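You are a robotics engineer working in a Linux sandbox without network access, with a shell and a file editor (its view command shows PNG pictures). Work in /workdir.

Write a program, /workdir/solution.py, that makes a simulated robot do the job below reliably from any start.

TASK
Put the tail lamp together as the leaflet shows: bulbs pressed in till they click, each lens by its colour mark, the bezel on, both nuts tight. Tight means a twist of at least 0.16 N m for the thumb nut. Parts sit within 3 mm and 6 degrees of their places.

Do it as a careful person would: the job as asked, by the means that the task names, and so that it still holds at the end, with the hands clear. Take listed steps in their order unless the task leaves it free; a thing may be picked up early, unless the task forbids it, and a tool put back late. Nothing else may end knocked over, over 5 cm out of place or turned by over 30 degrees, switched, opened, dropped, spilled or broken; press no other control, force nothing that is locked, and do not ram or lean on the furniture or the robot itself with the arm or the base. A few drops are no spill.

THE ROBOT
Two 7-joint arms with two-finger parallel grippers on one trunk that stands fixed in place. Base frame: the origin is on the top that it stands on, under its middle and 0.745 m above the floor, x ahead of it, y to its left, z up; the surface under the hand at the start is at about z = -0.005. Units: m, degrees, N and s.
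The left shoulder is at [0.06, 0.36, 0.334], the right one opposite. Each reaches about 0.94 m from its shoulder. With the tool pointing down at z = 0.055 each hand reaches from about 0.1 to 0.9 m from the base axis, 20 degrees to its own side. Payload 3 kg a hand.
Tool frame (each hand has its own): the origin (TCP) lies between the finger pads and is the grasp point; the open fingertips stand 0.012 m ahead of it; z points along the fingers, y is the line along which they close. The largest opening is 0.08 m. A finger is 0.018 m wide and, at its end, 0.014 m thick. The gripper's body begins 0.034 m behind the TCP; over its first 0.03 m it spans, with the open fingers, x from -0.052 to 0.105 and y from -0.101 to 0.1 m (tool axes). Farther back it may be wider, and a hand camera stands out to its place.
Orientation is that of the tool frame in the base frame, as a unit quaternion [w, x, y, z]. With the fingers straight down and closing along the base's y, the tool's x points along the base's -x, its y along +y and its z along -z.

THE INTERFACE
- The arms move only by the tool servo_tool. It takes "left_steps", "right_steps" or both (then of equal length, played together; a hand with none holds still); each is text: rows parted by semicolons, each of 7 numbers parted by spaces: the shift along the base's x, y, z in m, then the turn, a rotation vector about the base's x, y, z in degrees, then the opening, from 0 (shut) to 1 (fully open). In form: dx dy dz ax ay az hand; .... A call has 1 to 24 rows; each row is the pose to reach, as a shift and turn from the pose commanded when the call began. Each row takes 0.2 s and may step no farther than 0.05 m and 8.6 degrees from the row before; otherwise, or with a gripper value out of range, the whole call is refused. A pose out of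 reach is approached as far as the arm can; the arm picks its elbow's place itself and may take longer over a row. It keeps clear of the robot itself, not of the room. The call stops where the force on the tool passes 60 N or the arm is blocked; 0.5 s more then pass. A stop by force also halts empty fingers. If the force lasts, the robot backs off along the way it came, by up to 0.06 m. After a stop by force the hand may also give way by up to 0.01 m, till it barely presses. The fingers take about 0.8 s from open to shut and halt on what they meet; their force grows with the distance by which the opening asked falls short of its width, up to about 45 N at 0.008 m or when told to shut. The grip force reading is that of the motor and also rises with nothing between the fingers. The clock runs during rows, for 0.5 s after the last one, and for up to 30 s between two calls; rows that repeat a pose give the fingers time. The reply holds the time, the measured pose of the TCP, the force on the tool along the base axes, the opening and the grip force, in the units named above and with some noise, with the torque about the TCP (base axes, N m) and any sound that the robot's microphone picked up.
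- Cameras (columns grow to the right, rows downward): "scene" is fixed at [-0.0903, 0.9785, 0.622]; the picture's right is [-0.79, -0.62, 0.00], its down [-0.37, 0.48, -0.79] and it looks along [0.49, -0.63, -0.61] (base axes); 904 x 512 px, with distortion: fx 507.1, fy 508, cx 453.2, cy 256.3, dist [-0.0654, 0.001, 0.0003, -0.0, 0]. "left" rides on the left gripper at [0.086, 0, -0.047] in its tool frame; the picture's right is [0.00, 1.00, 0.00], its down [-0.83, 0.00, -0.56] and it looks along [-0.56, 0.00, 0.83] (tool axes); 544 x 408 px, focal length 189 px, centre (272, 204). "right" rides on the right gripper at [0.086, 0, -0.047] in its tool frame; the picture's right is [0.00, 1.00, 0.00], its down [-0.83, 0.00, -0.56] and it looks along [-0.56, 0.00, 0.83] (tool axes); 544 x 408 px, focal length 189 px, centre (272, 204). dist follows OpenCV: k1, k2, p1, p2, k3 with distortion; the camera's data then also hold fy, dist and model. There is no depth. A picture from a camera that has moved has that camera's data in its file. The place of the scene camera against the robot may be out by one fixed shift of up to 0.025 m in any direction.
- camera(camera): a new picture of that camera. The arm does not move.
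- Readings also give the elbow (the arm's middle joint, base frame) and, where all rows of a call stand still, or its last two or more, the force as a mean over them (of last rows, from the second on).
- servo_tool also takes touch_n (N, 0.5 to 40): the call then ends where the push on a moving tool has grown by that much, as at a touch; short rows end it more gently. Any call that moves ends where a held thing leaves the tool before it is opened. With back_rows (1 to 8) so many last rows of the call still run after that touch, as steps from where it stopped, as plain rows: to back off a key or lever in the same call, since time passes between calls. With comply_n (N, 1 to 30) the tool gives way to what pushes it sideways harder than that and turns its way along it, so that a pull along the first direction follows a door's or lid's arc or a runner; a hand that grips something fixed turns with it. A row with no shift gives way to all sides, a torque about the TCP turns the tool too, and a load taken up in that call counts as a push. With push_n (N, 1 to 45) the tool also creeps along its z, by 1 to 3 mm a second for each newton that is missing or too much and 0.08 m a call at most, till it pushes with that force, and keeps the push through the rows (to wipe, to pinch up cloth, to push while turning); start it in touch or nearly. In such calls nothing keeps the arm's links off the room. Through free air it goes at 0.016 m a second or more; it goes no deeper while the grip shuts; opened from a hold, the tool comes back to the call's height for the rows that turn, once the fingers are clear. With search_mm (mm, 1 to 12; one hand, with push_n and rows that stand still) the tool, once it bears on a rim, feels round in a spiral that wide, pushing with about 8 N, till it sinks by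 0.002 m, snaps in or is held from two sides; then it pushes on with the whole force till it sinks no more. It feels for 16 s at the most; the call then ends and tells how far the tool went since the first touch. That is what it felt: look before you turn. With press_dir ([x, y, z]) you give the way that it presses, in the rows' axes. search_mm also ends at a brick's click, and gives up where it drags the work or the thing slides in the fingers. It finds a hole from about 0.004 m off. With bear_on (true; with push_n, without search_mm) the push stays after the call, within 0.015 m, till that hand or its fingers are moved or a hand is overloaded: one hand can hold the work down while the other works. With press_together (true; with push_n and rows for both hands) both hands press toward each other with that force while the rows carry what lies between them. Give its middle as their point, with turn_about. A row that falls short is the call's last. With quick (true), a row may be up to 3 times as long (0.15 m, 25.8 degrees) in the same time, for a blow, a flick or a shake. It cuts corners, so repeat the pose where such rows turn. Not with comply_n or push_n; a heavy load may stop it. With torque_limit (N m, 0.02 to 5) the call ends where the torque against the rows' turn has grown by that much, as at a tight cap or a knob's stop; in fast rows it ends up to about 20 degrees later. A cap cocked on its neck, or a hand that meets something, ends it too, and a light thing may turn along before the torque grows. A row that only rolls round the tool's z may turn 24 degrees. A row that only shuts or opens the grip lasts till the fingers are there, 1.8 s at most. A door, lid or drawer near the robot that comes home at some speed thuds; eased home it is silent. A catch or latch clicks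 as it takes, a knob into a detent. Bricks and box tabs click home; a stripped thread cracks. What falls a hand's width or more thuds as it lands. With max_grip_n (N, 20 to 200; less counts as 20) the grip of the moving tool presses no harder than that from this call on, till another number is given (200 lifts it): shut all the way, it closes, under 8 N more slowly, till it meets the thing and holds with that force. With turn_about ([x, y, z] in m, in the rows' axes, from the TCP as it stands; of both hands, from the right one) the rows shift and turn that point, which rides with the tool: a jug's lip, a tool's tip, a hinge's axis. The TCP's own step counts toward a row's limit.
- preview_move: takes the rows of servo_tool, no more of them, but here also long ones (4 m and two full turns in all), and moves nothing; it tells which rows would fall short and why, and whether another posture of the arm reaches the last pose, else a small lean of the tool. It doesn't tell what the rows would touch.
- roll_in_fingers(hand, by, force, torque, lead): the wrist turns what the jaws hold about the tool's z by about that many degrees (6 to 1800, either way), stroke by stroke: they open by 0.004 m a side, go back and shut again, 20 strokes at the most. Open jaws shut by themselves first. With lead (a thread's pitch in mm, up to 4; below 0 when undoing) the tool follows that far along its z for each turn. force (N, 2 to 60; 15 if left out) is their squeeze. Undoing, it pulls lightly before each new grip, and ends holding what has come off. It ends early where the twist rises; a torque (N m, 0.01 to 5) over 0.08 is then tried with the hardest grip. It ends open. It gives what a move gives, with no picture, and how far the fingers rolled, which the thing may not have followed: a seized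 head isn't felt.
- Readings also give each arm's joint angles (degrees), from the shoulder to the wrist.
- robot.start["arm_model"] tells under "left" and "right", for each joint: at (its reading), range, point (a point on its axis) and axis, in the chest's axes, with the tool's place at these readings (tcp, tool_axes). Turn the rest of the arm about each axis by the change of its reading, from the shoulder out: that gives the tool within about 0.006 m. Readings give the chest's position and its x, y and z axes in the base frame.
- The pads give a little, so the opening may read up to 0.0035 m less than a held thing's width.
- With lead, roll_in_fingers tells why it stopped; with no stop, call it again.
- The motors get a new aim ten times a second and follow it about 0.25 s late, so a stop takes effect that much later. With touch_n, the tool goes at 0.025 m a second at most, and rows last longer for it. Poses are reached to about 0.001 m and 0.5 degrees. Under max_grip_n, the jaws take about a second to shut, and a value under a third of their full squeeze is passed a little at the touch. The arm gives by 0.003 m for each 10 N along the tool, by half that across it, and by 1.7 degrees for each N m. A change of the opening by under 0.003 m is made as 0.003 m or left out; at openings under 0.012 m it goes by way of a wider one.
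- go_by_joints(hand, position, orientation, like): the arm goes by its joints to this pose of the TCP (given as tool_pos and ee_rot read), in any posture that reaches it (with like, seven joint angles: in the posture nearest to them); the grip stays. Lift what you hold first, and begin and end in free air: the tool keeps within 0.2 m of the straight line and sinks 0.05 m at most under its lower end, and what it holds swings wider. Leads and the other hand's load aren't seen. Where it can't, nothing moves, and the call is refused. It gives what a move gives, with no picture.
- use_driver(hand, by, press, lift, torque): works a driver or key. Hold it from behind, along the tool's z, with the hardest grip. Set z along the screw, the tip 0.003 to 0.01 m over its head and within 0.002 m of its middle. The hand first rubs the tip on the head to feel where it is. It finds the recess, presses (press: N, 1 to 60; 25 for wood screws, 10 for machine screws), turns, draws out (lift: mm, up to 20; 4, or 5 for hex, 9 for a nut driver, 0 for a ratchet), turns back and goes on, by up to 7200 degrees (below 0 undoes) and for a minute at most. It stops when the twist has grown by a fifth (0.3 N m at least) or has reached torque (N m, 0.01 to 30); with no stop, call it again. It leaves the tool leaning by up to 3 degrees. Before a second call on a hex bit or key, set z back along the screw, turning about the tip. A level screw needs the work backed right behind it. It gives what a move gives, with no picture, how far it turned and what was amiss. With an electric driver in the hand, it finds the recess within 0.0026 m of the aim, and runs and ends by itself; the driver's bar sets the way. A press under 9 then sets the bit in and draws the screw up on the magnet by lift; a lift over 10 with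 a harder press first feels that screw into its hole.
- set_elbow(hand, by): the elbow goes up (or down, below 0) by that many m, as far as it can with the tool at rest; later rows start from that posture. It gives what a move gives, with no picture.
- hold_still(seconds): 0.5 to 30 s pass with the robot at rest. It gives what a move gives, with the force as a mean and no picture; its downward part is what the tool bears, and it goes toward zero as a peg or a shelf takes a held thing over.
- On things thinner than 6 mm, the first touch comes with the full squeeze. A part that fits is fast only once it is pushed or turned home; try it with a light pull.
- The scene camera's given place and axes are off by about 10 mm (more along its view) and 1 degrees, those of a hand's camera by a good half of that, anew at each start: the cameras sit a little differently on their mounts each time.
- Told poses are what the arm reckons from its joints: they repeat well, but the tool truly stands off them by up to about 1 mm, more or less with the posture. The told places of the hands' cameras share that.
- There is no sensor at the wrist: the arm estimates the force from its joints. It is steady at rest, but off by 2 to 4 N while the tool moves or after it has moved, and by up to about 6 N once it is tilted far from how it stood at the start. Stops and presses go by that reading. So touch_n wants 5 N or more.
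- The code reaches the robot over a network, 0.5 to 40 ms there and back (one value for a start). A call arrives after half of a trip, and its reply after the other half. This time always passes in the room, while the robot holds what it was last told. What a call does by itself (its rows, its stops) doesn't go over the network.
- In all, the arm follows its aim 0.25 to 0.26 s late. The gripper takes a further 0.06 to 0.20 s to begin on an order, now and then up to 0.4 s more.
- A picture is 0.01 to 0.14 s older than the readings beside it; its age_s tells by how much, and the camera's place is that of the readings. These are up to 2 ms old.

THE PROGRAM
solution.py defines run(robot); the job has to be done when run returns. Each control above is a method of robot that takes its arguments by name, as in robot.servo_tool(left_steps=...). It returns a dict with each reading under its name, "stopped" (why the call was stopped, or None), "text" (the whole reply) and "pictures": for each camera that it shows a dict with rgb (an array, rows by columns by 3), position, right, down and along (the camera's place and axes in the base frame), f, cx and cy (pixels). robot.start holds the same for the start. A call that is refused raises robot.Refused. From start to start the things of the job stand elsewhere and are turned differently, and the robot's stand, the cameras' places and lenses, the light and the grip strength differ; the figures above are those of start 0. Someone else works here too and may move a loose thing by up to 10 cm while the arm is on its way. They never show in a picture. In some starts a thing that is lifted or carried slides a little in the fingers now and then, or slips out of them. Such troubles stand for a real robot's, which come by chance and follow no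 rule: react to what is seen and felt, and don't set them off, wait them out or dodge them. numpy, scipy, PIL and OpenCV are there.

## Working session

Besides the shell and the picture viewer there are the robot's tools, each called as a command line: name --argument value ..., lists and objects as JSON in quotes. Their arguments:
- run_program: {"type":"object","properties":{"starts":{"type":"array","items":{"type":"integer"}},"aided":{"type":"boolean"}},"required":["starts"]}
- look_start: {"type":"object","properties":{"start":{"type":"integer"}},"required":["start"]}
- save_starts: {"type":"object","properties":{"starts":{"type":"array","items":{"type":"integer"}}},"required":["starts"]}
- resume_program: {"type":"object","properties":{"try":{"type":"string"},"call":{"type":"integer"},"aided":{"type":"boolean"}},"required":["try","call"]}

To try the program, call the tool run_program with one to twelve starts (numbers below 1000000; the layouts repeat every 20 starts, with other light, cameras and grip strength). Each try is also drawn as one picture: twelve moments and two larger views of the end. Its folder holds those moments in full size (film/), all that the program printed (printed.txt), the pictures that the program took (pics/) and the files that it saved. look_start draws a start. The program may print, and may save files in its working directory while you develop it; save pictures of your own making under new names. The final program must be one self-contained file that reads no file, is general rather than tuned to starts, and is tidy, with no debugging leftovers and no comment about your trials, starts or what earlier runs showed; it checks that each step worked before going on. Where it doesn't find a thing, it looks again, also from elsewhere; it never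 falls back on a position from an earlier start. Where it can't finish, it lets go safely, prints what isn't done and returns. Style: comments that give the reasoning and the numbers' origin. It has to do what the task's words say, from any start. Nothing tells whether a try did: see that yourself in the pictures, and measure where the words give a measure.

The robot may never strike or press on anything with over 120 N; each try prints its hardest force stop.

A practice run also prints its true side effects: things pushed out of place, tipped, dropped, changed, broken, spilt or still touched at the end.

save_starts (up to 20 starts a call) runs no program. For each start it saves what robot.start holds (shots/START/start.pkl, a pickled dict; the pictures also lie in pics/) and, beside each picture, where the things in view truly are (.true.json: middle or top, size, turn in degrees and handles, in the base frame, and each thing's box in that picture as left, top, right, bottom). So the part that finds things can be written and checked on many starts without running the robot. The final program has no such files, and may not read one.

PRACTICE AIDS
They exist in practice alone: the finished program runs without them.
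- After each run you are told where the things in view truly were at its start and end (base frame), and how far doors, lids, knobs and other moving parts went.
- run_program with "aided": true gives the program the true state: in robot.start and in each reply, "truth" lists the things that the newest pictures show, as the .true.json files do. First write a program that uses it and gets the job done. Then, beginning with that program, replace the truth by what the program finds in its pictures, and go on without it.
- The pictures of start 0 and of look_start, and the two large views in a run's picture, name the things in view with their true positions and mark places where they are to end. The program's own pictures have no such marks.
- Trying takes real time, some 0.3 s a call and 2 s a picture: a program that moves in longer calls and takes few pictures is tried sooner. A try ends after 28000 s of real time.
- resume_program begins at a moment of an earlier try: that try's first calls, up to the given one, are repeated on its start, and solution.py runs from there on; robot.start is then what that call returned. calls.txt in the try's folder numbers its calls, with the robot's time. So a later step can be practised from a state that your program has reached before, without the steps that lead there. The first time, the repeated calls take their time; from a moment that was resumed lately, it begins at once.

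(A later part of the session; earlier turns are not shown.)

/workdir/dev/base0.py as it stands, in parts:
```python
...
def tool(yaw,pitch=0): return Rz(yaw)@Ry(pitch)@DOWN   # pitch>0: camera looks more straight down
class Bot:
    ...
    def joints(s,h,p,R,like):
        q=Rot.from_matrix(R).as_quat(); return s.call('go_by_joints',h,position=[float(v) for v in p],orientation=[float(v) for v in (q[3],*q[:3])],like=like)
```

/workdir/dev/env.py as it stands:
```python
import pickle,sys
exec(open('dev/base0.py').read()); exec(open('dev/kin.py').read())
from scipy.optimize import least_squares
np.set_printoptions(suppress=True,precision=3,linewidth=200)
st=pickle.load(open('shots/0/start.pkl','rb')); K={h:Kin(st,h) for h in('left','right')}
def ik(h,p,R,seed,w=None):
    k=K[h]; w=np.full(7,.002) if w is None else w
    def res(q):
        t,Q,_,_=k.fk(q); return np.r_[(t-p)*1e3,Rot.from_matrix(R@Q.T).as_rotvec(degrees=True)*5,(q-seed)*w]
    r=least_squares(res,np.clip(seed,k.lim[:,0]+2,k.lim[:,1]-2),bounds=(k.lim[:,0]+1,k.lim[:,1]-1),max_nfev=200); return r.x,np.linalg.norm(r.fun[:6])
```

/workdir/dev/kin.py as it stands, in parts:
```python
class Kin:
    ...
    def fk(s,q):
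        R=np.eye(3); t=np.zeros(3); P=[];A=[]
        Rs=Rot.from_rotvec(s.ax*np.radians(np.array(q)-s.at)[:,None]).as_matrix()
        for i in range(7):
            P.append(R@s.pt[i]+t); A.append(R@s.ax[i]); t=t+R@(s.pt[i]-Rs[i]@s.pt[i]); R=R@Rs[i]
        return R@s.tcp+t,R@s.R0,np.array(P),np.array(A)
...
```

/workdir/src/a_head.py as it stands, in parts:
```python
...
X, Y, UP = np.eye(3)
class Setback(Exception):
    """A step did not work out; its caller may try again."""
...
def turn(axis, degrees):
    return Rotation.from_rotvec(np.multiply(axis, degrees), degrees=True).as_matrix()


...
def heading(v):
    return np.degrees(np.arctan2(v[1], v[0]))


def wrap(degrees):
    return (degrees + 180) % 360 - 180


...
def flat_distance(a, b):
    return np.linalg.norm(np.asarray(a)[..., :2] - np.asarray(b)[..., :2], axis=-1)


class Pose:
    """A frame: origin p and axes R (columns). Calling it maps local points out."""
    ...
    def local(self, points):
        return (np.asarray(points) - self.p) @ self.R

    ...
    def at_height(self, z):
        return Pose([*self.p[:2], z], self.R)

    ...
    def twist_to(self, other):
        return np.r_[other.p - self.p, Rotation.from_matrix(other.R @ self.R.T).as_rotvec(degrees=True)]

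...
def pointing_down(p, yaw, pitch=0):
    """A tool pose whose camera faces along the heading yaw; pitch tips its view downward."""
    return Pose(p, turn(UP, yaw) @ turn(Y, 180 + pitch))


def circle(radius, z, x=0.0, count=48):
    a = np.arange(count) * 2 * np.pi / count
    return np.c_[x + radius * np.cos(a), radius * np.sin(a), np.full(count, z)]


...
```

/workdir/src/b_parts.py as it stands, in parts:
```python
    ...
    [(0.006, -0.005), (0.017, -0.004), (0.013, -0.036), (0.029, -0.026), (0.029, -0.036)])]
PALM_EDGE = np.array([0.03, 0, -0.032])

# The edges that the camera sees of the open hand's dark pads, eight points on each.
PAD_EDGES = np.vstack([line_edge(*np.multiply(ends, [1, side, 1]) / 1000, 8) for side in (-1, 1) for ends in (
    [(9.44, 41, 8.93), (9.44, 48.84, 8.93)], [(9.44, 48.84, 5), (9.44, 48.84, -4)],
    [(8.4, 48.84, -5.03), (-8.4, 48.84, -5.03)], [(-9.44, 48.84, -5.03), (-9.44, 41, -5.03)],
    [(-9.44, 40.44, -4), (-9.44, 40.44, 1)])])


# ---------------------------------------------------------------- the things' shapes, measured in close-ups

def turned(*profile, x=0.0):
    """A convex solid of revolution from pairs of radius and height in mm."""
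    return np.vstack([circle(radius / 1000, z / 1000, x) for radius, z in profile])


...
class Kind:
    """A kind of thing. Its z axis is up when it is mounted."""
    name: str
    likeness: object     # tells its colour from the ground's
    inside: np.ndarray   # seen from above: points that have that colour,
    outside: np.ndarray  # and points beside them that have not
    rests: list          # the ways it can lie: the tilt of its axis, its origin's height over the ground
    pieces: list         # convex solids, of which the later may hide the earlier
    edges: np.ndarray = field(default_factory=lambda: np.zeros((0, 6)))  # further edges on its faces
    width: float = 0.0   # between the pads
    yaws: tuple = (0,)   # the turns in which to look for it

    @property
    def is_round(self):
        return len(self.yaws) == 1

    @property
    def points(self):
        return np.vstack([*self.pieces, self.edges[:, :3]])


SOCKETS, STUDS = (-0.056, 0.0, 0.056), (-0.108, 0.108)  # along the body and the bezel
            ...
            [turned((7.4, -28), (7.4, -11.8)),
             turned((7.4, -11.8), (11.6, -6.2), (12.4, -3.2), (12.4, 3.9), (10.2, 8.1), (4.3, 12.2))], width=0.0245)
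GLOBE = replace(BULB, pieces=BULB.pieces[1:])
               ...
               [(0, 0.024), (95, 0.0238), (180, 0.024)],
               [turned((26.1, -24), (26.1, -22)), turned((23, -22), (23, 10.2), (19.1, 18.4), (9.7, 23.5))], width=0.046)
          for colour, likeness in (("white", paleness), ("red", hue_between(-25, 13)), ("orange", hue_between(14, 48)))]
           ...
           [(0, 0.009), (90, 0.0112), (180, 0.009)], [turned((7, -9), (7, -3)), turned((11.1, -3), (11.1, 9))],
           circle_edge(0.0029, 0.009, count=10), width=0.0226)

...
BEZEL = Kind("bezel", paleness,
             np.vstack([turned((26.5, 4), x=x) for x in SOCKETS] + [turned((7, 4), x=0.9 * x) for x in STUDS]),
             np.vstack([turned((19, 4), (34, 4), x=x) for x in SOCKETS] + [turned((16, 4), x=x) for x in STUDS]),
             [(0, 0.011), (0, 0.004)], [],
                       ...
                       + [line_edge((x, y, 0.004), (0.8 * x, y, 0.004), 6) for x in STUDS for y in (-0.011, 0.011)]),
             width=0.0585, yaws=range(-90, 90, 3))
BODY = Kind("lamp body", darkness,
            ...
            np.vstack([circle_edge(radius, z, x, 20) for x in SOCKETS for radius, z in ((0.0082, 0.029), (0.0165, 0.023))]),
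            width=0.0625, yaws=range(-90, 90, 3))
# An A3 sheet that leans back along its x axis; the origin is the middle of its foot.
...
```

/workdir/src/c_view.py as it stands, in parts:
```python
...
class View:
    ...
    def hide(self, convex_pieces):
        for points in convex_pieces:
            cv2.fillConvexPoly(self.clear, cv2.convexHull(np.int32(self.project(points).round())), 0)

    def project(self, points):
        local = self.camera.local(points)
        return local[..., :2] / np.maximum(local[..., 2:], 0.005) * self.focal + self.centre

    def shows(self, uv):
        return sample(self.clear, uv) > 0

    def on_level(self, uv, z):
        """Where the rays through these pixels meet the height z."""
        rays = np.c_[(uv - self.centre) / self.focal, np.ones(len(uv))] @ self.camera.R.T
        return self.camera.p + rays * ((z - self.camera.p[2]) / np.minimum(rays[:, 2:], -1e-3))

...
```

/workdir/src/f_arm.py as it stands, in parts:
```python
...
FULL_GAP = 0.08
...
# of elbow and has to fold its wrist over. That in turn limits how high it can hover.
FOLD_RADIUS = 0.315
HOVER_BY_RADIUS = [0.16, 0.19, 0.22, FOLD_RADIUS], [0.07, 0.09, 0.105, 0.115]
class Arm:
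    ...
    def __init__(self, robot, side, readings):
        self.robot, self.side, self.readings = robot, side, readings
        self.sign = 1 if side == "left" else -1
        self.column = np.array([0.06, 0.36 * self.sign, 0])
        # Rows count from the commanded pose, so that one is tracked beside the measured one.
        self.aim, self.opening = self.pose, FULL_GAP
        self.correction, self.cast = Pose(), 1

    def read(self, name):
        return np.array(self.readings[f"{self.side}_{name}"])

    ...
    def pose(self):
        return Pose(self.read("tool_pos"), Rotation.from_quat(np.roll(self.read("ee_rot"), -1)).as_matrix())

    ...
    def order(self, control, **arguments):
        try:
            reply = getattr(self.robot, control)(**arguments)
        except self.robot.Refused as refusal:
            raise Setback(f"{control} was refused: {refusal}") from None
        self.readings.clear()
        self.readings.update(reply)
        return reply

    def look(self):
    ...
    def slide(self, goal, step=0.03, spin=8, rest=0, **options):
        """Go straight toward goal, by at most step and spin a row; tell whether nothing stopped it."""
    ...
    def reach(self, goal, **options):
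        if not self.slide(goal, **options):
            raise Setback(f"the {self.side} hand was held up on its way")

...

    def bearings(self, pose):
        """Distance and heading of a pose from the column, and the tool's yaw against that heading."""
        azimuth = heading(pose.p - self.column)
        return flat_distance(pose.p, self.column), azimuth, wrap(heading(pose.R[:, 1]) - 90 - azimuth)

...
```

View /workdir/dev/m.png

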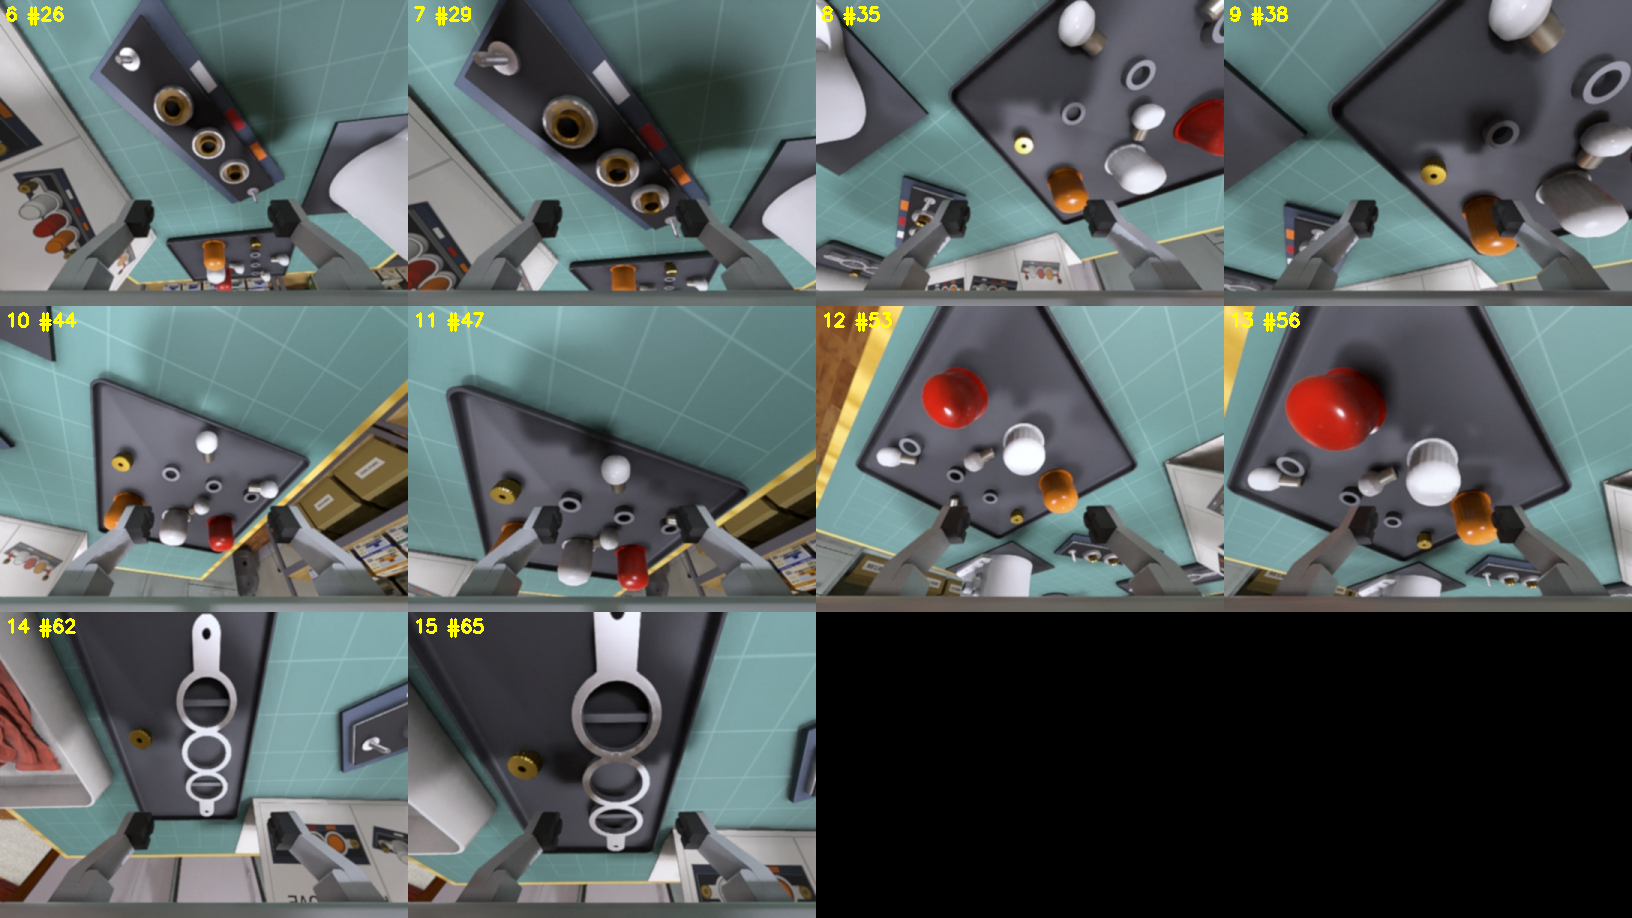

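```bash
cd /workdir && cat dev/kin.py | head -40; cat > /tmp/fl.py <<'E'
exec(open('dev/env.py').read())
from scipy.spatial.transform import Rotation
def tn(a,d): return Rotation.from_rotvec(np.multiply(a,d),degrees=True).as_matrix()
col=np.array([.06,.36,0]); k=K['left']
H=np.array([[x,y,z] for x in(-.032,.032) for y in(-.101,.101) for z in(-.034,-.09)]+[[.105,y,z] for y in(-.03,.03) for z in(-.034,-.07)]+[[0,0,.03]]+[[.06*np.cos(a),.06*np.sin(a),z] for a in range(6) for z in(-.15,-.28)])
B=np.array([[.12,0,0.005],[-.12,0,.005]])
def q(r,z,yaw,fold):
    seed=np.array([-30*fold,10,35*fold,148,160*fold,-25 if fold else 35,(yaw-160*fold+45+180)%360-180-45.])
    return ik('left',col+[r,0,z],tn([0,0,1],yaw)@tn([0,1,0],180),seed)
for rf,zf,rn,zn in((.28,.125,.335,.125),(.25,.115,.33,.125),(.25,.115,.33,.16)):
  print(rf,zf,rn,zn)
  for y0 in(0,90,180):
    for y1 in(-180,-90,0,90):
        a,e=q(rf,zf,y0,1); b,e2=q(rn,zn,y1,0); P=[];Q=[];tl=0
        for s in np.linspace(0,1,40):
            t,R,_,_=k.fk(a+s*(b-a)); P.append(H@R.T+t); Q.append(B@R.T+t); tl=max(tl,np.degrees(np.arccos(-R[2,2])))
        P=np.vstack(P);Q=np.vstack(Q); f=lambda P:(np.linalg.norm((P-col)[:,:2],axis=1)-.53*P[:,2]).max()
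        print(y0,y1,round(e,1),round(e2,1),'foot-equivalent r %.3f minz %.3f | bezel %.3f %.3f tilt %.0f'%(f(P),P[:,2].min(),f(Q),Q[:,2].min(),tl))
E
python /tmp/fl.py
```

```text
class Kin:
    def __init__(s,start,h):
        m=start['arm_model'][h]; s.at=np.array(m['at']); s.lim=np.array(m['range']); c=np.array(start['chest position'])
        s.pt=np.array(m['point'])+c; s.ax=np.array(m['axis']); s.ax/=np.linalg.norm(s.ax,axis=1)[:,None]; s.tcp=np.array(m['tcp'])+c; s.R0=np.array(m['tool_axes']).T; s.sg=s.ax[0,2]
    def fk(s,q):
        R=np.eye(3); t=np.zeros(3); P=[];A=[]
        Rs=Rot.from_rotvec(s.ax*np.radians(np.array(q)-s.at)[:,None]).as_matrix()
        for i in range(7):
            P.append(R@s.pt[i]+t); A.append(R@s.ax[i]); t=t+R@(s.pt[i]-Rs[i]@s.pt[i]); R=R@Rs[i]
        return R@s.tcp+t,R@s.R0,np.array(P),np.array(A)
    def ik(s,p,R,q=None,q3=0):
        if q is None:
            az=np.degrees(np.arctan2(p[1]-s.pt[0,1],p[0]-s.pt[0,0])); best=None
            for q7 in (-150,-45,60):
                r=s.ik(p,R,np.array([s.sg*az,10,q3,130,0,40,q7]))
                if best is None or r[1]<best[1]: best=r
            return best
        q=np.array(q,float)
        for i in range(80):
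            t,Q,P,A=s.fk(q); e=np.r_[p-t,.3*Rot.from_matrix(R@Q.T).as_rotvec()]
            if np.linalg.norm(e)<1e-5: break
            J=np.c_[np.cross(A,t-P),.3*A].T; J[:,2]=0
            d=np.degrees(J.T@np.linalg.solve(J@J.T+1e-4*np.eye(6),e)); q=np.clip(q+d/max(1,abs(d).max()/20),s.lim[:,0]+3,s.lim[:,1]-3)
        return q,np.linalg.norm(e)
0.28 0.125 0.335 0.125
0 -180 0.0 0.0 foot-equivalent r 0.387 minz 0.091 | bezel 0.416 0.106 tilt 23
0 -90 0.0 0.0 foot-equivalent r 0.387 minz 0.091 | bezel 0.392 0.098 tilt 23
0 0 0.0 0.0 foot-equivalent r 0.360 minz 0.091 | bezel 0.428 0.088 tilt 23
0 90 0.0 0.0 foot-equivalent r 0.383 minz 0.091 | bezel 0.416 0.085 tilt 23
90 -180 0.0 0.0 foot-equivalent r 0.388 minz 0.091 | bezel 0.405 0.085 tilt 23
90 -90 0.0 0.0 foot-equivalent r 0.384 minz 0.091 | bezel 0.421 0.086 tilt 23
90 0 0.0 0.0 foot-equivalent r 0.364 minz 0.091 | bezel 0.428 0.093 tilt 23
90 90 0.0 0.0 foot-equivalent r 0.388 minz 0.091 | bezel 0.377 0.101 tilt 23
180 -180 0.0 0.0 foot-equivalent r 0.387 minz 0.091 | bezel 0.420 0.090 tilt 23
180 -90 0.0 0.0 foot-equivalent r 0.377 minz 0.091 | bezel 0.430 0.101 tilt 23
180 0 0.0 0.0 foot-equivalent r 0.383 minz 0.091 | bezel 0.416 0.106 tilt 23
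180 90 0.0 0.0 foot-equivalent r 0.387 minz 0.091 | bezel 0.392 0.098 tilt 23
0.25 0.115 0.33 0.125
0 -180 0.0 0.0 foot-equivalent r 0.376 minz 0.081 | bezel 0.405 0.096 tilt 21
0 -90 0.0 0.0 foot-equivalent r 0.376 minz 0.081 | bezel 0.374 0.089 tilt 21
0 0 0.0 0.0 foot-equivalent r 0.346 minz 0.081 | bezel 0.415 0.081 tilt 21
0 90 0.0 0.0 foot-equivalent r 0.373 minz 0.081 | bezel 0.402 0.078 tilt 21
90 -180 0.0 0.0 foot-equivalent r 0.376 minz 0.081 | bezel 0.396 0.078 tilt 21
90 -90 0.0 0.0 foot-equivalent r 0.374 minz 0.081 | bezel 0.406 0.079 tilt 21
90 0 0.0 0.0 foot-equivalent r 0.349 minz 0.081 | bezel 0.416 0.086 tilt 21
90 90 0.0 0.0 foot-equivalent r 0.376 minz 0.081 | bezel 0.362 0.093 tilt 21
180 -180 0.0 0.0 foot-equivalent r 0.376 minz 0.081 | bezel 0.405 0.084 tilt 21
180 -90 0.0 0.0 foot-equivalent r 0.368 minz 0.081 | bezel 0.416 0.096 tilt 21
180 0 0.0 0.0 foot-equivalent r 0.370 minz 0.081 | bezel 0.405 0.096 tilt 21
180 90 0.0 0.0 foot-equivalent r 0.376 minz 0.081 | bezel 0.374 0.090 tilt 21
0.25 0.115 0.33 0.16
0 -180 0.0 0.0 foot-equivalent r 0.365 minz 0.083 | bezel 0.394 0.096 tilt 24
0 -90 0.0 0.0 foot-equivalent r 0.367 minz 0.083 | bezel 0.371 0.091 tilt 24
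0 0 0.0 0.0 foot-equivalent r 0.342 minz 0.083 | bezel 0.406 0.084 tilt 24
0 90 0.0 0.0 foot-equivalent r 0.360 minz 0.083 | bezel 0.400 0.081 tilt 24
90 -180 0.0 0.0 foot-equivalent r 0.367 minz 0.083 | bezel 0.385 0.082 tilt 24
90 -90 0.0 0.0 foot-equivalent r 0.363 minz 0.083 | bezel 0.401 0.085 tilt 24
90 0 0.0 0.0 foot-equivalent r 0.343 minz 0.083 | bezel 0.408 0.092 tilt 24
90 90 0.0 0.0 foot-equivalent r 0.367 minz 0.083 | bezel 0.361 0.096 tilt 24
180 -180 0.0 0.0 foot-equivalent r 0.367 minz 0.083 | bezel 0.402 0.096 tilt 24
180 -90 0.0 0.0 foot-equivalent r 0.354 minz 0.083 | bezel 0.409 0.099 tilt 24
180 0 0.0 0.0 foot-equivalent r 0.363 minz 0.083 | bezel 0.394 0.096 tilt 24
180 90 0.0 0.0 foot-equivalent r 0.367 minz 0.083 | bezel 0.371 0.091 tilt 24/tmp/fl.py:16: RuntimeWarning: invalid value encountered in arccos
  t,R,_,_=k.fk(a+s*(b-a)); P.append(H@R.T+t); Q.append(B@R.T+t); tl=max(tl,np.degrees(np.arccos(-R[2,2])))
```

```bash
cd /workdir && cat > /tmp/fl2.py <<'E'
exec(open('/tmp/fl.py').read().split('for rf')[0])
print(k.lim.T)
for z in(.012,.04,.115):
  for fold in(0,1):
    print(z,fold,[(r,round(q(r,z,115*fold,fold)[1],1),np.int32(q(r,z,115*fold,fold)[0][1:6]).tolist()) for r in((.26,.28,.3,.315) if not fold else (.2,.3,.33,.36))])
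E
python /tmp/fl2.py; cat dev/ex6.py | head -70; grep -n "roll_\|snap" runs/*/printed.txt | cut -c1-330 | head -20
```

```text
[[-164.  -99. -164.    6. -164.  -33. -209.]
 [ 164.   99.  164.  174.  164.  179.  119.]]
0.012 0 [(0.26, np.float64(0.0), [19, -11, 161, 101, 4]), (0.28, np.float64(0.0), [19, -3, 160, 91, 1]), (0.3, np.float64(0.0), [17, 3, 168, 9, -6]), (0.315, np.float64(0.0), [18, 0, 166, 0, -4])]
0.012 1 [(0.2, np.float64(0.0), [20, 1, 157, 162, -1]), (0.3, np.float64(0.0), [27, 12, 140, 154, -13]), (0.33, np.float64(0.0), [30, 15, 135, 152, -16]), (0.36, np.float64(0.0), [33, 17, 129, 150, -20])]
0.04 0 [(0.26, np.float64(0.0), [9, 13, 172, 60, -2]), (0.28, np.float64(0.0), [8, 6, 172, 29, -2]), (0.3, np.float64(0.0), [9, 0, 171, 0, 0]), (0.315, np.float64(0.0), [10, 0, 168, 0, 0])]
0.04 1 [(0.2, np.float64(0.0), [14, 8, 159, 160, -6]), (0.3, np.float64(0.0), [23, 19, 142, 152, -17]), (0.33, np.float64(0.0), [26, 21, 136, 151, -20]), (0.36, np.float64(0.0), [30, 22, 130, 151, -23])]
0.115 0 [(0.26, np.float64(2.5), [-82, -91, 172, -89, 82]), (0.28, np.float64(0.0), [-29, -69, 172, -58, 32]), (0.3, np.float64(0.0), [-14, -38, 172, -26, 20]), (0.315, np.float64(0.0), [-10, 0, 171, 0, 18])]
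0.115 1 [(0.2, np.float64(0.0), [10, 106, 162, 152, -22]), (0.3, np.float64(0.0), [13, 36, 142, 162, -27]), (0.33, np.float64(0.0), [17, 34, 137, 160, -29]), (0.36, np.float64(0.3), [20, 26, 131, 162, -31])]
import sys,time
def run(robot):
    sys.stdout=open('log.txt','w',buffering=1)
    b=Bot(robot); L='left'; H='right'; K={h:Kin(robot.start,h) for h in (L,H)}
    T=-0.009; o=np.array([0.275,0.348,T]); U=np.array([0,0,1.])
    def J(h,p,R,q=None):
        if q is None: q,e=K[h].ik(np.array(p),R)
        try: b.joints(h,p,R,[float(v) for v in np.round(q,1)])
        except robot.Refused as e: print('REFUSED',e,q); b.go(h,p,R,say=True)
    def still(h):
        b.last=robot.hold_still(seconds=1); print('   ',b.last[h+'_tool_pos'],b.last[h+'_mean force'])
    b.go(H,[0.42,0.0,0.25]); J(H,o+U*.12,tool(146)); b.shot(H,'a'); b.go(H,o+U*.03); still(H); b.go(H,o+U*.0215,step=.004); b.shot(H,'b')
    b.go(H,g=0,say=True); b.go(H,o+U*.035,step=.005,say=True); still(H); b.shot(H,'c')
    n=np.array([.30,.19,T]); b.go(H,n+U*.035,tool(195),step=.02); still(H); r=b.shot(H,'d'); print([t for t in r['truth'] if 'body' in t['name']])
    b.go(H,n+U*.018,touch_n=8,step=.003,say=True); b.go(H,g=1,say=True); b.go(H,n+U*.15); b.shot(H,'e'); J(H,[.42,-.3,.25],tool(0))
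    J(L,[.25,.36,.11],tool(90),[0,5,0,164,155,-23,-60]); b.shot(L,'f'); b.go(L,[.25,.36,.012],say=True); b.shot(L,'g'); b.go(L,[.25,.36,.11],say=True)
    b.go(L,[.22,.36,.11],say=True); b.go(L,[.22,.36,.012],say=True); b.shot('scene'); b.go(L,R=tool(0),say=True); b.shot(L,'h'); b.go(L,[.22,.36,.11],say=True); b.go(L,[.34,.15,.11],say=True)
    for p in ([.56,.3,.12],[.34,.15,-.01]):
        print(robot.preview_move(left_steps=' '.join(str(v) for v in np.array(p)-b.pose(L)[0])+' 0 0 0 1')['text'])
runs/005_start5/printed.txt:11: time_s: 27.8 | left_tool_pos: [0.3272, 0.1567, 0.0393] | left_ee_rot: [0.001, 0.381, 0.925, -0.002] | left_wrist_force: [-0.3, 0.8, 1.3] | left_mean force: [0.5, 1.39, 11.63] | left_torque: [-0.01, 0.09, -0.14] | left_finger_gap: 0.0244 | left_finger_force: 32.1 | left_joint angles: [56.4, 13.0, -
runs/005_start5/printed.txt:47:-- roll_in_fingers {'by': 720, 'force': 15, 'torque': 0.2, 'lead': 1} the jaws are shut, and hold nothing 
```

```bash
cd /workdir && for r in runs/00[6-9]* runs/012*; do echo $r; grep -h -i -A1 "roll" $r/printed.txt $r/log.txt 2>/dev/null | sed -e 's/right_[a-z_ ]*: [^|]*|//g' -e 's/chest[a-z ]*: [^|]*|//g' | cut -c1-520 | head -14; done; cat dev/ex7.py | head -40
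```

```text
runs/006_start5
-- roll_in_fingers {'by': 720, 'force': 15, 'torque': 0.2, 'lead': 1} None 
 time_s: 99.4 | left_tool_pos: [0.4037, 0.2359, 0.0419] | left_ee_rot: [0.002, 0.925, 0.381, -0.008] | left_wrist_force: [-0.6, 0.2, 1.4] | left_mean force: [-0.54, 0.23, 1.28] | left_torque: [0.0, 0.01, -0.13] | left_finger_gap: 0.0356 | left_finger_force: 0.0 | left_joint angles: [-6.7, 15.0, 19.1, 158.8, -28.1, 8.7, -95.5] | fingers rolled: 720.0 | strokes: 6
[{'name': 'lamp body', 'centre': [0.328, 0.159, 0.014], 'size': [0.256, 0.096, 0.038], 'yaw': -134.0, 'tilt': 0, 'foot_top_z': [-0.005, 0.033]}, {'name': 'thumb nut', 'centre': [0.365, 0.451, 0.008], 'size': [0.024, 0.024, 0.018], 'yaw': -96.0, 'tilt': 0, 'foot_top_z': [-0.001, 0.017]}, {'name': 'thumb nut', 'centre': [0.403, 0.236, 0.035], 'size': [0.024, 0.024, 0.018], 'yaw': -150.0, 'tilt': 0, 'foot_top_z': [0.026, 0.044]}]
-- roll_in_fingers {'by': 720, 'force': 15, 'torque': 0.2, 'lead': 1} None 
 time_s: 148.6 | left_tool_pos: [0.4022, 0.2372, 0.0394] | left_ee_rot: [0.003, 0.925, 0.379, -0.014] | left_wrist_force: [1.2, -0.8, -0.2] | left_mean force: [1.17, -0.63, -0.22] | left_torque: [0.1, 0.25, -0.12] | left_finger_gap: 0.0356 | left_finger_force: 0.1 | left_joint angles: [-16.0, 16.9, 25.9, 157.7, -37.4, 10.3, -89.5] | fingers rolled: 720.0 | strokes: 6
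[{'name': 'lamp body', 'centre': [0.327, 0.16, 0.014], 'size': [0.256, 0.096, 0.038], 'yaw': -134.0, 'tilt': 0, 'foot_top_z': [-0.005, 0.033]}, {'name': 'thumb nut', 'centre': [0.365, 0.451, 0.008], 'size': [0.024, 0.024, 0.018], 'yaw': -96.0, 'tilt': 0, 'foot_top_z': [-0.001, 0.017]}, {'name': 'thumb nut', 'centre': [0.402, 0.237, 0.033], 'size': [0.024, 0.024, 0.018], 'yaw': -150.0, 'tilt': 0, 'foot_top_z': [0.024, 0.042]}]
-- roll_in_fingers {'by': 720, 'force': 15, 'torque': 0.2, 'lead': 1} the twist at the wrist rose to the torque asked for 
 time_s: 212.3 | left_tool_pos: [0.4011, 0.2393, 0.0372] | left_ee_rot: [0.005, 0.886, 0.463, -0.014] | left_wrist_force: [1.5, 0.0, 2.0] | left_mean force: [1.26, 0.15, 1.87] | left_torque: [-0.1, 0.26, -0.21] | left_finger_gap: 0.0354 | left_finger_force: 0.2 | left_joint angles: [-16.3, 17.4, 25.3, 157.9, -39.3, 9.4, -77.9] | fingers rolled: 683.0 | strokes: 8 | stopped: the twist at the wrist rose to the torque asked for
[{'name': 'lamp body', 'centre': [0.326, 0.16, 0.014], 'size': [0.256, 0.096, 0.038], 'yaw': -133.0, 'tilt': 0, 'foot_top_z': [-0.005, 0.033]}, {'name': 'thumb nut', 'centre': [0.365, 0.451, 0.008], 'size': [0.024, 0.024, 0.018], 'yaw': -96.0, 'tilt': 0, 'foot_top_z': [-0.001, 0.017]}, {'name': 'thumb nut', 'centre': [0.401, 0.239, 0.031], 'size': [0.024, 0.024, 0.018], 'yaw': -140.0, 'tilt': 0, 'foot_top_z': [0.022, 0.04]}]
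-- roll_in_fingers {'by': 720, 'force': 15, 'torque': 0.2, 'lead': 1} the twist at the wrist rose to the torque asked for 
 time_s: 259.2 | left_tool_pos: [0.4005, 0.2397, 0.0386] | left_ee_rot: [-0.001, 0.582, 0.813, -0.004] | left_wrist_force: [-0.4, 1.3, 1.3] | left_mean force: [-0.35, 1.15, 1.12] | left_torque: [-0.17, 0.07, -0.12] | left_finger_gap: 0.0356 | left_finger_force: 0.1 | left_joint angles: [-0.2, 14.9, 13.0, 159.7, -26.1, 6.7, -32.9] | fingers rolled: 119.0 | strokes: 7 | stopped: the twist at the wrist rose to the torque asked for
[{'name': 'lamp body', 'centre': [0.326, 0.16, 0.014], 'size': [0.256, 0.096, 0.038], 'yaw': -133.0, 'tilt': 0, 'foot_top_z': [-0.005, 0.033]}, {'name': 'thumb nut', 'centre': [0.365, 0.451, 0.008], 'size': [0.024, 0.024, 0.018], 'yaw': -96.0, 'tilt': 0, 'foot_top_z': [-0.001, 0.017]}, {'name': 'thumb nut', 'centre': [0.4, 0.239, 0.031], 'size': [0.024, 0.024, 0.018], 'yaw': -140.0, 'tilt': 0, 'foot_top_z': [0.022, 0.04]}]
runs/007_start5
-- roll_in_fingers {'by': 60, 'force': 15, 'torque': 0.3, 'lead': 1} None 
 time_s: 229.2 | left_tool_pos: [0.4011, 0.2389, 0.0375] | left_ee_rot: [0.008, 0.989, -0.146, -0.01] | left_wrist_force: [-0.2, -0.2, 0.6] | left_mean force: [-0.12, -0.63, 0.58] | left_torque: [0.01, 0.07, -0.01] | left_finger_gap: 0.0361 | left_finger_force: 0.0 | left_joint angles: [-31.5, 21.1, 37.9, 155.7, -54.3, 14.7, -138.7] | fingers rolled: 60.0 | strokes: 1
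[('lamp body', [0.326, 0.16, 0.014], -133.0), ('thumb nut', [0.401, 0.239, 0.031], -142.0)]
-- roll_in_fingers {'by': 60, 'force': 15, 'torque': 0.5, 'lead': 1} None 
 time_s: 235.6 | left_tool_pos: [0.4007, 0.2392, 0.0378] | left_ee_rot: [0.014, 0.783, -0.621, -0.003] | left_wrist_force: [0.6, -0.4, 1.3] | left_mean force: [0.74, -0.36, 1.12] | left_torque: [0.02, 0.28, -0.02] | left_finger_gap: 0.0361 | left_finger_force: 0.0 | left_joint angles: [-42.6, 25.5, 47.1, 154.5, -63.6, 19.3, -192.7] | fingers rolled: 60.0 | strokes: 1
[('lamp body', [0.326, 0.16, 0.014], -133.0), ('thumb nut', [0.401, 0.239, 0.031], -142.0)]
runs/008_start5
runs/009_start5
-- roll_in_fingers {'by': 120, 'force': 60, 'torque': 1.0, 'lead': 1} None 
 time_s: 313.3 | left_tool_pos: [0.4015, 0.2393, 0.037] | left_ee_rot: [-0.004, 0.827, -0.563, -0.013] | left_wrist_force: [0.4, -0.4, 1.8] | left_mean force: [0.35, -0.27, 1.75] | left_torque: [0.05, 0.09, -0.11] | left_finger_gap: 0.0354 | left_finger_force: 0.1 | left_joint angles: [-37.7, 23.4, 43.9, 154.4, -62.5, 19.4, -183.4] | fingers rolled: 120.0 | strokes: 2
[('lamp body', [0.327, 0.161, 0.014], -134.0), ('thumb nut', [0.401, 0.239, 0.031], -145.0)]
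runs/012_start5
import sys,time
def run(robot):
    sys.stdout=open('log.txt','w',buffering=1)
    b=Bot(robot); L='left'; H='right'; K={h:Kin(robot.start,h) for h in (L,H)}
    U=np.array([0,0,1.]); az=0
    def P(r,z): return np.array([.06,.36,z])+Rz(az)@[r,0,0]
    def J(h,p,R,q=None):
        if q is None: q,e=K[h].ik(np.array(p),R)
        try: b.joints(h,p,R,[float(v) for v in np.round(q,1)]); return True
        except robot.Refused as e: print('REFUSED',e,p,q)
    b.go(H,[.4,-.3,.33]); J(L,P(.36,.2),tool(0))
    t=time.time()
    for z in (.012,.09):
      for r in (.14,.16,.18,.2,.22,.25):
        o=''
        for y in range(-180,180,30):
            p0,R0=b.pose(L); w=Rot.from_matrix(tool(az+y)@R0.T).as_rotvec(degrees=True)
            tx=robot.preview_move(left_steps=' '.join('%.4f'%v for v in [*(P(r,z)-p0),*w,1]))['text']
            o+='a' if 'another posture of the arm reaches' in tx else ('l' if 'lean' in tx else '-' if 'fall short' in tx else 'Y')
        print(z,r,o,round(time.time()-t),tx[-150:] if r<.17 else '')
    for r,y,z,q5 in ((.25,0,.09,130),(.22,0,.09,130),(.22,-90,.09,130),(.2,-90,.09,140),(.19,0,.09,140),(.19,180,.09,140),(.19,180,.13,140),(.16,180,.07,150),(.16,0,.07,150)):
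        q7=(y-q5+209)%360-209
        if J(L,P(r,z),tool(az+y),[0,8,0,160,q5,-10,q7]):
            b.go(L,P(r,.015),say=True); b.shot('scene'); b.go(L,P(r,z),say=True)
        J(L,P(.34,.13),tool(0))
```

```bash
cd /workdir && cat dev/tfind.py | head -50; python - <<'E'
import re
s=open('src/f_arm.py').read()
a=s.index('    def bearings(self, pose):')
s=s[:a]+'''    def lower(self, z, force=6):
        """Go straight down toward the height z; tell whether the hand or its load touched something."""
        goal = self.aim.at_height(z)
        touched = not self.slide(goal, step=0.003, touch_n=force)
        if touched:
            self.aim = goal.at_height(self.pose.p[2])
        return touched

    def bearings(self, pose):
        """Distance and heading of a pose from the column, and the tool's yaw against that heading."""
        azimuth = heading(pose.p - self.column)
        return flat_distance(pose.p, self.column), azimuth, wrap(heading(pose.R[:, 1]) - 90 - azimuth)

    def wrist_turn(self, pose, fold):
        """About how far the last joint is from the middle of its range (-45, give or take 164)."""
        return wrap(self.sign * self.bearings(pose)[2] - 160 * fold + 45)

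    def fold_for(self, pose):
        """The way (-1, 0 or 1) to fold the wrist for a pose that points down; the present one if it will do."""
        radius = self.bearings(pose)[0]
        if radius > FOLD_RADIUS + (0.025 if self.fold else -0.008):
            return 0
        return min((1, -1), key=lambda fold: abs(self.wrist_turn(pose, fold)) * (fold != self.fold or
                                                                               abs(self.wrist_turn(pose, fold)) > 120))

    def can_reach(self, pose, spare=0):
        """Whether a pose that points down is in reach, with so many degrees to spare for turning."""
        radius, _, yaw = self.bearings(pose)
        # Near the column the camera has to be on the far side.
        least_yaw = np.interp(radius, [0.14, 0.16, 0.19, 0.21, 0.215], [181, 160, 140, 100, 0])
        fold = self.fold_for(pose)
        return radius < 0.78 and abs(yaw) >= least_yaw and abs(self.wrist_turn(pose, fold)) + spare < 156 - 15 * abs(fold)

    def swing(self, goal, fold=0, posture=None):
        """Go by the joints. The posture only has to be rough: it picks among those that reach the goal."""
        azimuth = self.bearings(goal)[1]
        posture = posture or [-self.sign * azimuth - 30 * fold, 10, 35 * fold, 148, 160 * fold, -25 if fold else 35,
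                              self.wrist_turn(goal, fold) - 45]
        orientation = np.roll(Rotation.from_matrix(goal.R).as_quat(), 1)
        reply = self.order("go_by_joints", hand=self.side, position=goal.p.tolist(),
                           orientation=orientation.tolist(), like=[float(angle) for angle in posture])
        self.aim, self.fold = self.pose if reply["stopped"] else goal, fold
        if reply["stopped"]:
            raise Setback(f"the {self.side} arm was held up on its way")

    def hover(self, pose):
        """The pose, raised if need be so that the hand and its load clear all parts."""
        return pose.at_height(max(pose.p[2], np.interp(self.bearings(pose)[0], *HOVER_BY_RADIUS)))

    def gate(self, azimuth, yaw, fold):
        """A pose on a ring round the column, where the hand is free to turn any way."""
        place = [0.265, 0, 0.12] if fold else [0.335, 0, 0.125]
        return pointing_down(self.column + turn(UP, azimuth) @ place, azimuth + yaw)

    def rise(self):
        if self.hover(self.aim).p[2] > self.aim.p[2] + 0.002:
            self.slide(self.hover(self.aim), step=0.02)

    def withdraw(self):
        self.rise()
        if self.aim.p[2] < 0.15:
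            self.slide(self.gate(*self.bearings(self.aim)[1:], self.fold))

    def go_round(self, azimuth, yaw, fold):
        """Go to a gate. Folding the wrist swings the hand out, so that is done at the side, away from the leaflet."""
        self.withdraw()
        _, first_azimuth, first_yaw = self.bearings(self.aim)
        side = max(first_azimuth, azimuth, key=abs)
        route = [(first_azimuth, first_yaw, self.fold)]
        if fold != self.fold:
            route += [(side, first_yaw, self.fold)] + [(side, -45, 0)] * abs(fold * self.fold) + [(side, yaw, fold)]
        for stop in list(dict.fromkeys(route + [(azimuth, yaw, fold)]))[1:]:
            self.swing(self.gate(*stop), stop[2])

    def travel(self, goal):
        """Hover over a pose that points down. Long ways go by the joints, since long rows let the elbow wander."""
        twist, fold = self.aim.twist_to(goal), self.fold_for(goal)
        wrist_turns = self.wrist_turn(self.aim, fold) - self.wrist_turn(goal, fold)
        if np.linalg.norm(twist[:2]) > 0.12 or fold != self.fold or abs(wrist_turns) > 60:
            self.go_round(*self.bearings(goal)[1:], fold)
        self.rise()
        self.reach(self.hover(goal))

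    def unfold(self):
        """Get ready for a long way by the joints to a pose high over the table."""
        if self.fold:
            self.go_round(45, -45, 0)
        self.withdraw()
'''
s=s.replace("FOLD_RADIUS = 0.315","FOLD_RADIUS = 0.32")
s=s.replace("self.aim, self.opening = self.pose, FULL_GAP\n        self.correction, self.cast = Pose(), 1","self.aim, self.opening, self.fold = self.pose, FULL_GAP, 0\n        self.correction, self.cast = Pose(), 1\n        self.sounds = \"\"")
s=s.replace("        self.readings.update(reply)\n","        self.readings.update(reply)\n        self.sounds += str(reply.get(\"heard\") or \"\")\n")
open('src/f_arm.py','w').write(s)

s=open('src/c_view.py').read()
s=s.replace('''        for points in convex_pieces:
            cv2.fillConvexPoly(self.clear, cv2.convexHull(np.int32(self.project(points).round())), 0)
''','''        for points in convex_pieces:
            ahead = points[self.camera.local(points)[:, 2] > 0.01]
            if len(ahead):
                outline = cv2.convexHull(np.int32(self.project(ahead).round()))
                cv2.fillConvexPoly(self.clear, outline, 0)
                cv2.polylines(self.clear, [outline], True, 0, 3)

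    def without(self, things):
        """The same view with these things masked."""
        view = copy.copy(self)
        view.clear = self.clear.copy()
        view.hide([thing.pose(solid) for thing in things for solid in thing.kind.solids])
        return view
''')
open('src/c_view.py','w').write(s)

s=open('src/b_parts.py').read()
s=s.replace('''    width: float = 0.0   # between the pads
''','''    width: float = 0.0   # between the pads
    hold: float = 0.0    # the TCP's height over its origin: the fingertips stay off what it stands on
''')
s=s.replace('''    def points(self):
        return np.vstack([*self.pieces, self.edges[:, :3]])
''','''    def solids(self):
        """The room that it takes. Beads along its face stand for a shape that has no convex pieces."""
        return self.pieces or [turned((4, -8), (4, 0))[::6] + point for point in self.inside]
''')
s=s.replace("width=0.0245)","width=0.0245, hold=0.004)").replace("width=0.046)","width=0.046, hold=0.005)").replace("width=0.0226)","width=0.0226, hold=0.0075)").replace("width=0.0585,","width=0.0585, hold=0.006,").replace("width=0.0625,","width=0.0625, hold=0.0215,")
s=s.replace("np.vstack([turned((26.5, 4), x=x) for x in SOCKETS] + [turned((7, 4), x=0.9 * x) for x in STUDS]),","np.vstack([turned((26.5, 4), x=x) for x in SOCKETS]\n                       + [circle(0.007, 0.004, share * x, 14) for x in STUDS for share in (0.84, 0.89, 1)]),")
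s=s.replace('''PALM_EDGE = np.array([0.03, 0, -0.032])
''','''PALM_EDGE = np.array([0.03, 0, -0.032])


def clearance(tool, opening, points):
    """The least distance of these points from the hand, taken as boxes: fingertips, shanks, palm, camera."""
    boxes = np.array([[-9, 9, 15, 12], [-11, 11, 27, -8], [-33, 33, 101, -34], [-52, 105, 30, -34]]) / 1000
    boxes[:2, 2] += opening / 2
    back, front, side, bottom = boxes.T[..., None]
    x, y, z = tool.local(points).T
    beyond = np.array([np.maximum(back - x, x - front), abs(y) - side, z - bottom])
    return np.min(np.linalg.norm(np.maximum(beyond, 0), axis=0) + np.minimum(beyond.max(0), 0))

''')
open('src/b_parts.py','w').write(s)
E
grep -h -o "heard[^|]*" runs/00*/printed.txt | sort | uniq -c | head
```

```text
exec(open('dev/lib.py').read())
K={'bulb':[BULB],'lens':LENSES,'nut':[NUT],'bezel':[BEZEL],'body':[BODY],'leaf':[LEAFLET],'tray':TRAYS}
runs=sorted(glob.glob('runs/'+sys.argv[1])); D=[]
for r in runs: V,z=load(r); D.append((V[:6],z))
for kind in sum([K[a] for a in sys.argv[2:]],[]):
    good=[];bad=[];miss=[];t0=time.time()
    for r,(V,z) in zip(runs,D):
        T=[]
        for v in V:
            for t in true(v,kind.name):
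                if all(flat_distance(t['centre'],u['centre'])>.012 for u in T): T.append(t)
        hit=set()
        for rank,(xy,yaw,sc) in enumerate(likely_places(kind,V,z,14 if kind in(BULB,NUT) else 4)):
            p,s=pose_at(kind,xy,yaw,V,z); c=p({BULB:[0,0,-.008],BODY:[0,0,.019],TRAYS[0]:[0,0,.007],TRAYS[1]:[0,0,.007],LEAFLET:[.096,0,.1325]}.get(kind,[0,0,0]))
            d=[flat_distance(t['centre'],c) for t in T]; j=np.argmin(d)
            if d[j]<(.03 if kind is LEAFLET else .012) and j not in hit: hit.add(j); good.append([rank,sc,s,*abs(c-T[j]['centre'])*1e3,abs(angle_between(p.axis,UP)-(T[j].get('tilt') or 0))])
            else: bad.append((round(s,2),round(float(sc),2),r[-3:],(p.p-UP*z).round(3).tolist()))
        miss+=[(r[-3:],T[j]['centre']) for j in range(len(T)) if j not in hit]
    print('==',kind.name,'%.1fs'%((time.time()-t0)/len(D)),'miss',len(miss),miss[:4]); print(np.percentile(good,[0,50,100],axis=0).round(2)); print(str(sorted(bad)[::-1][:4]).replace('np.float64',''))
      1 heard', 'stopped in row 9 (left hand)', 'truth', 'pictures'])
      1 heard: snap 
```

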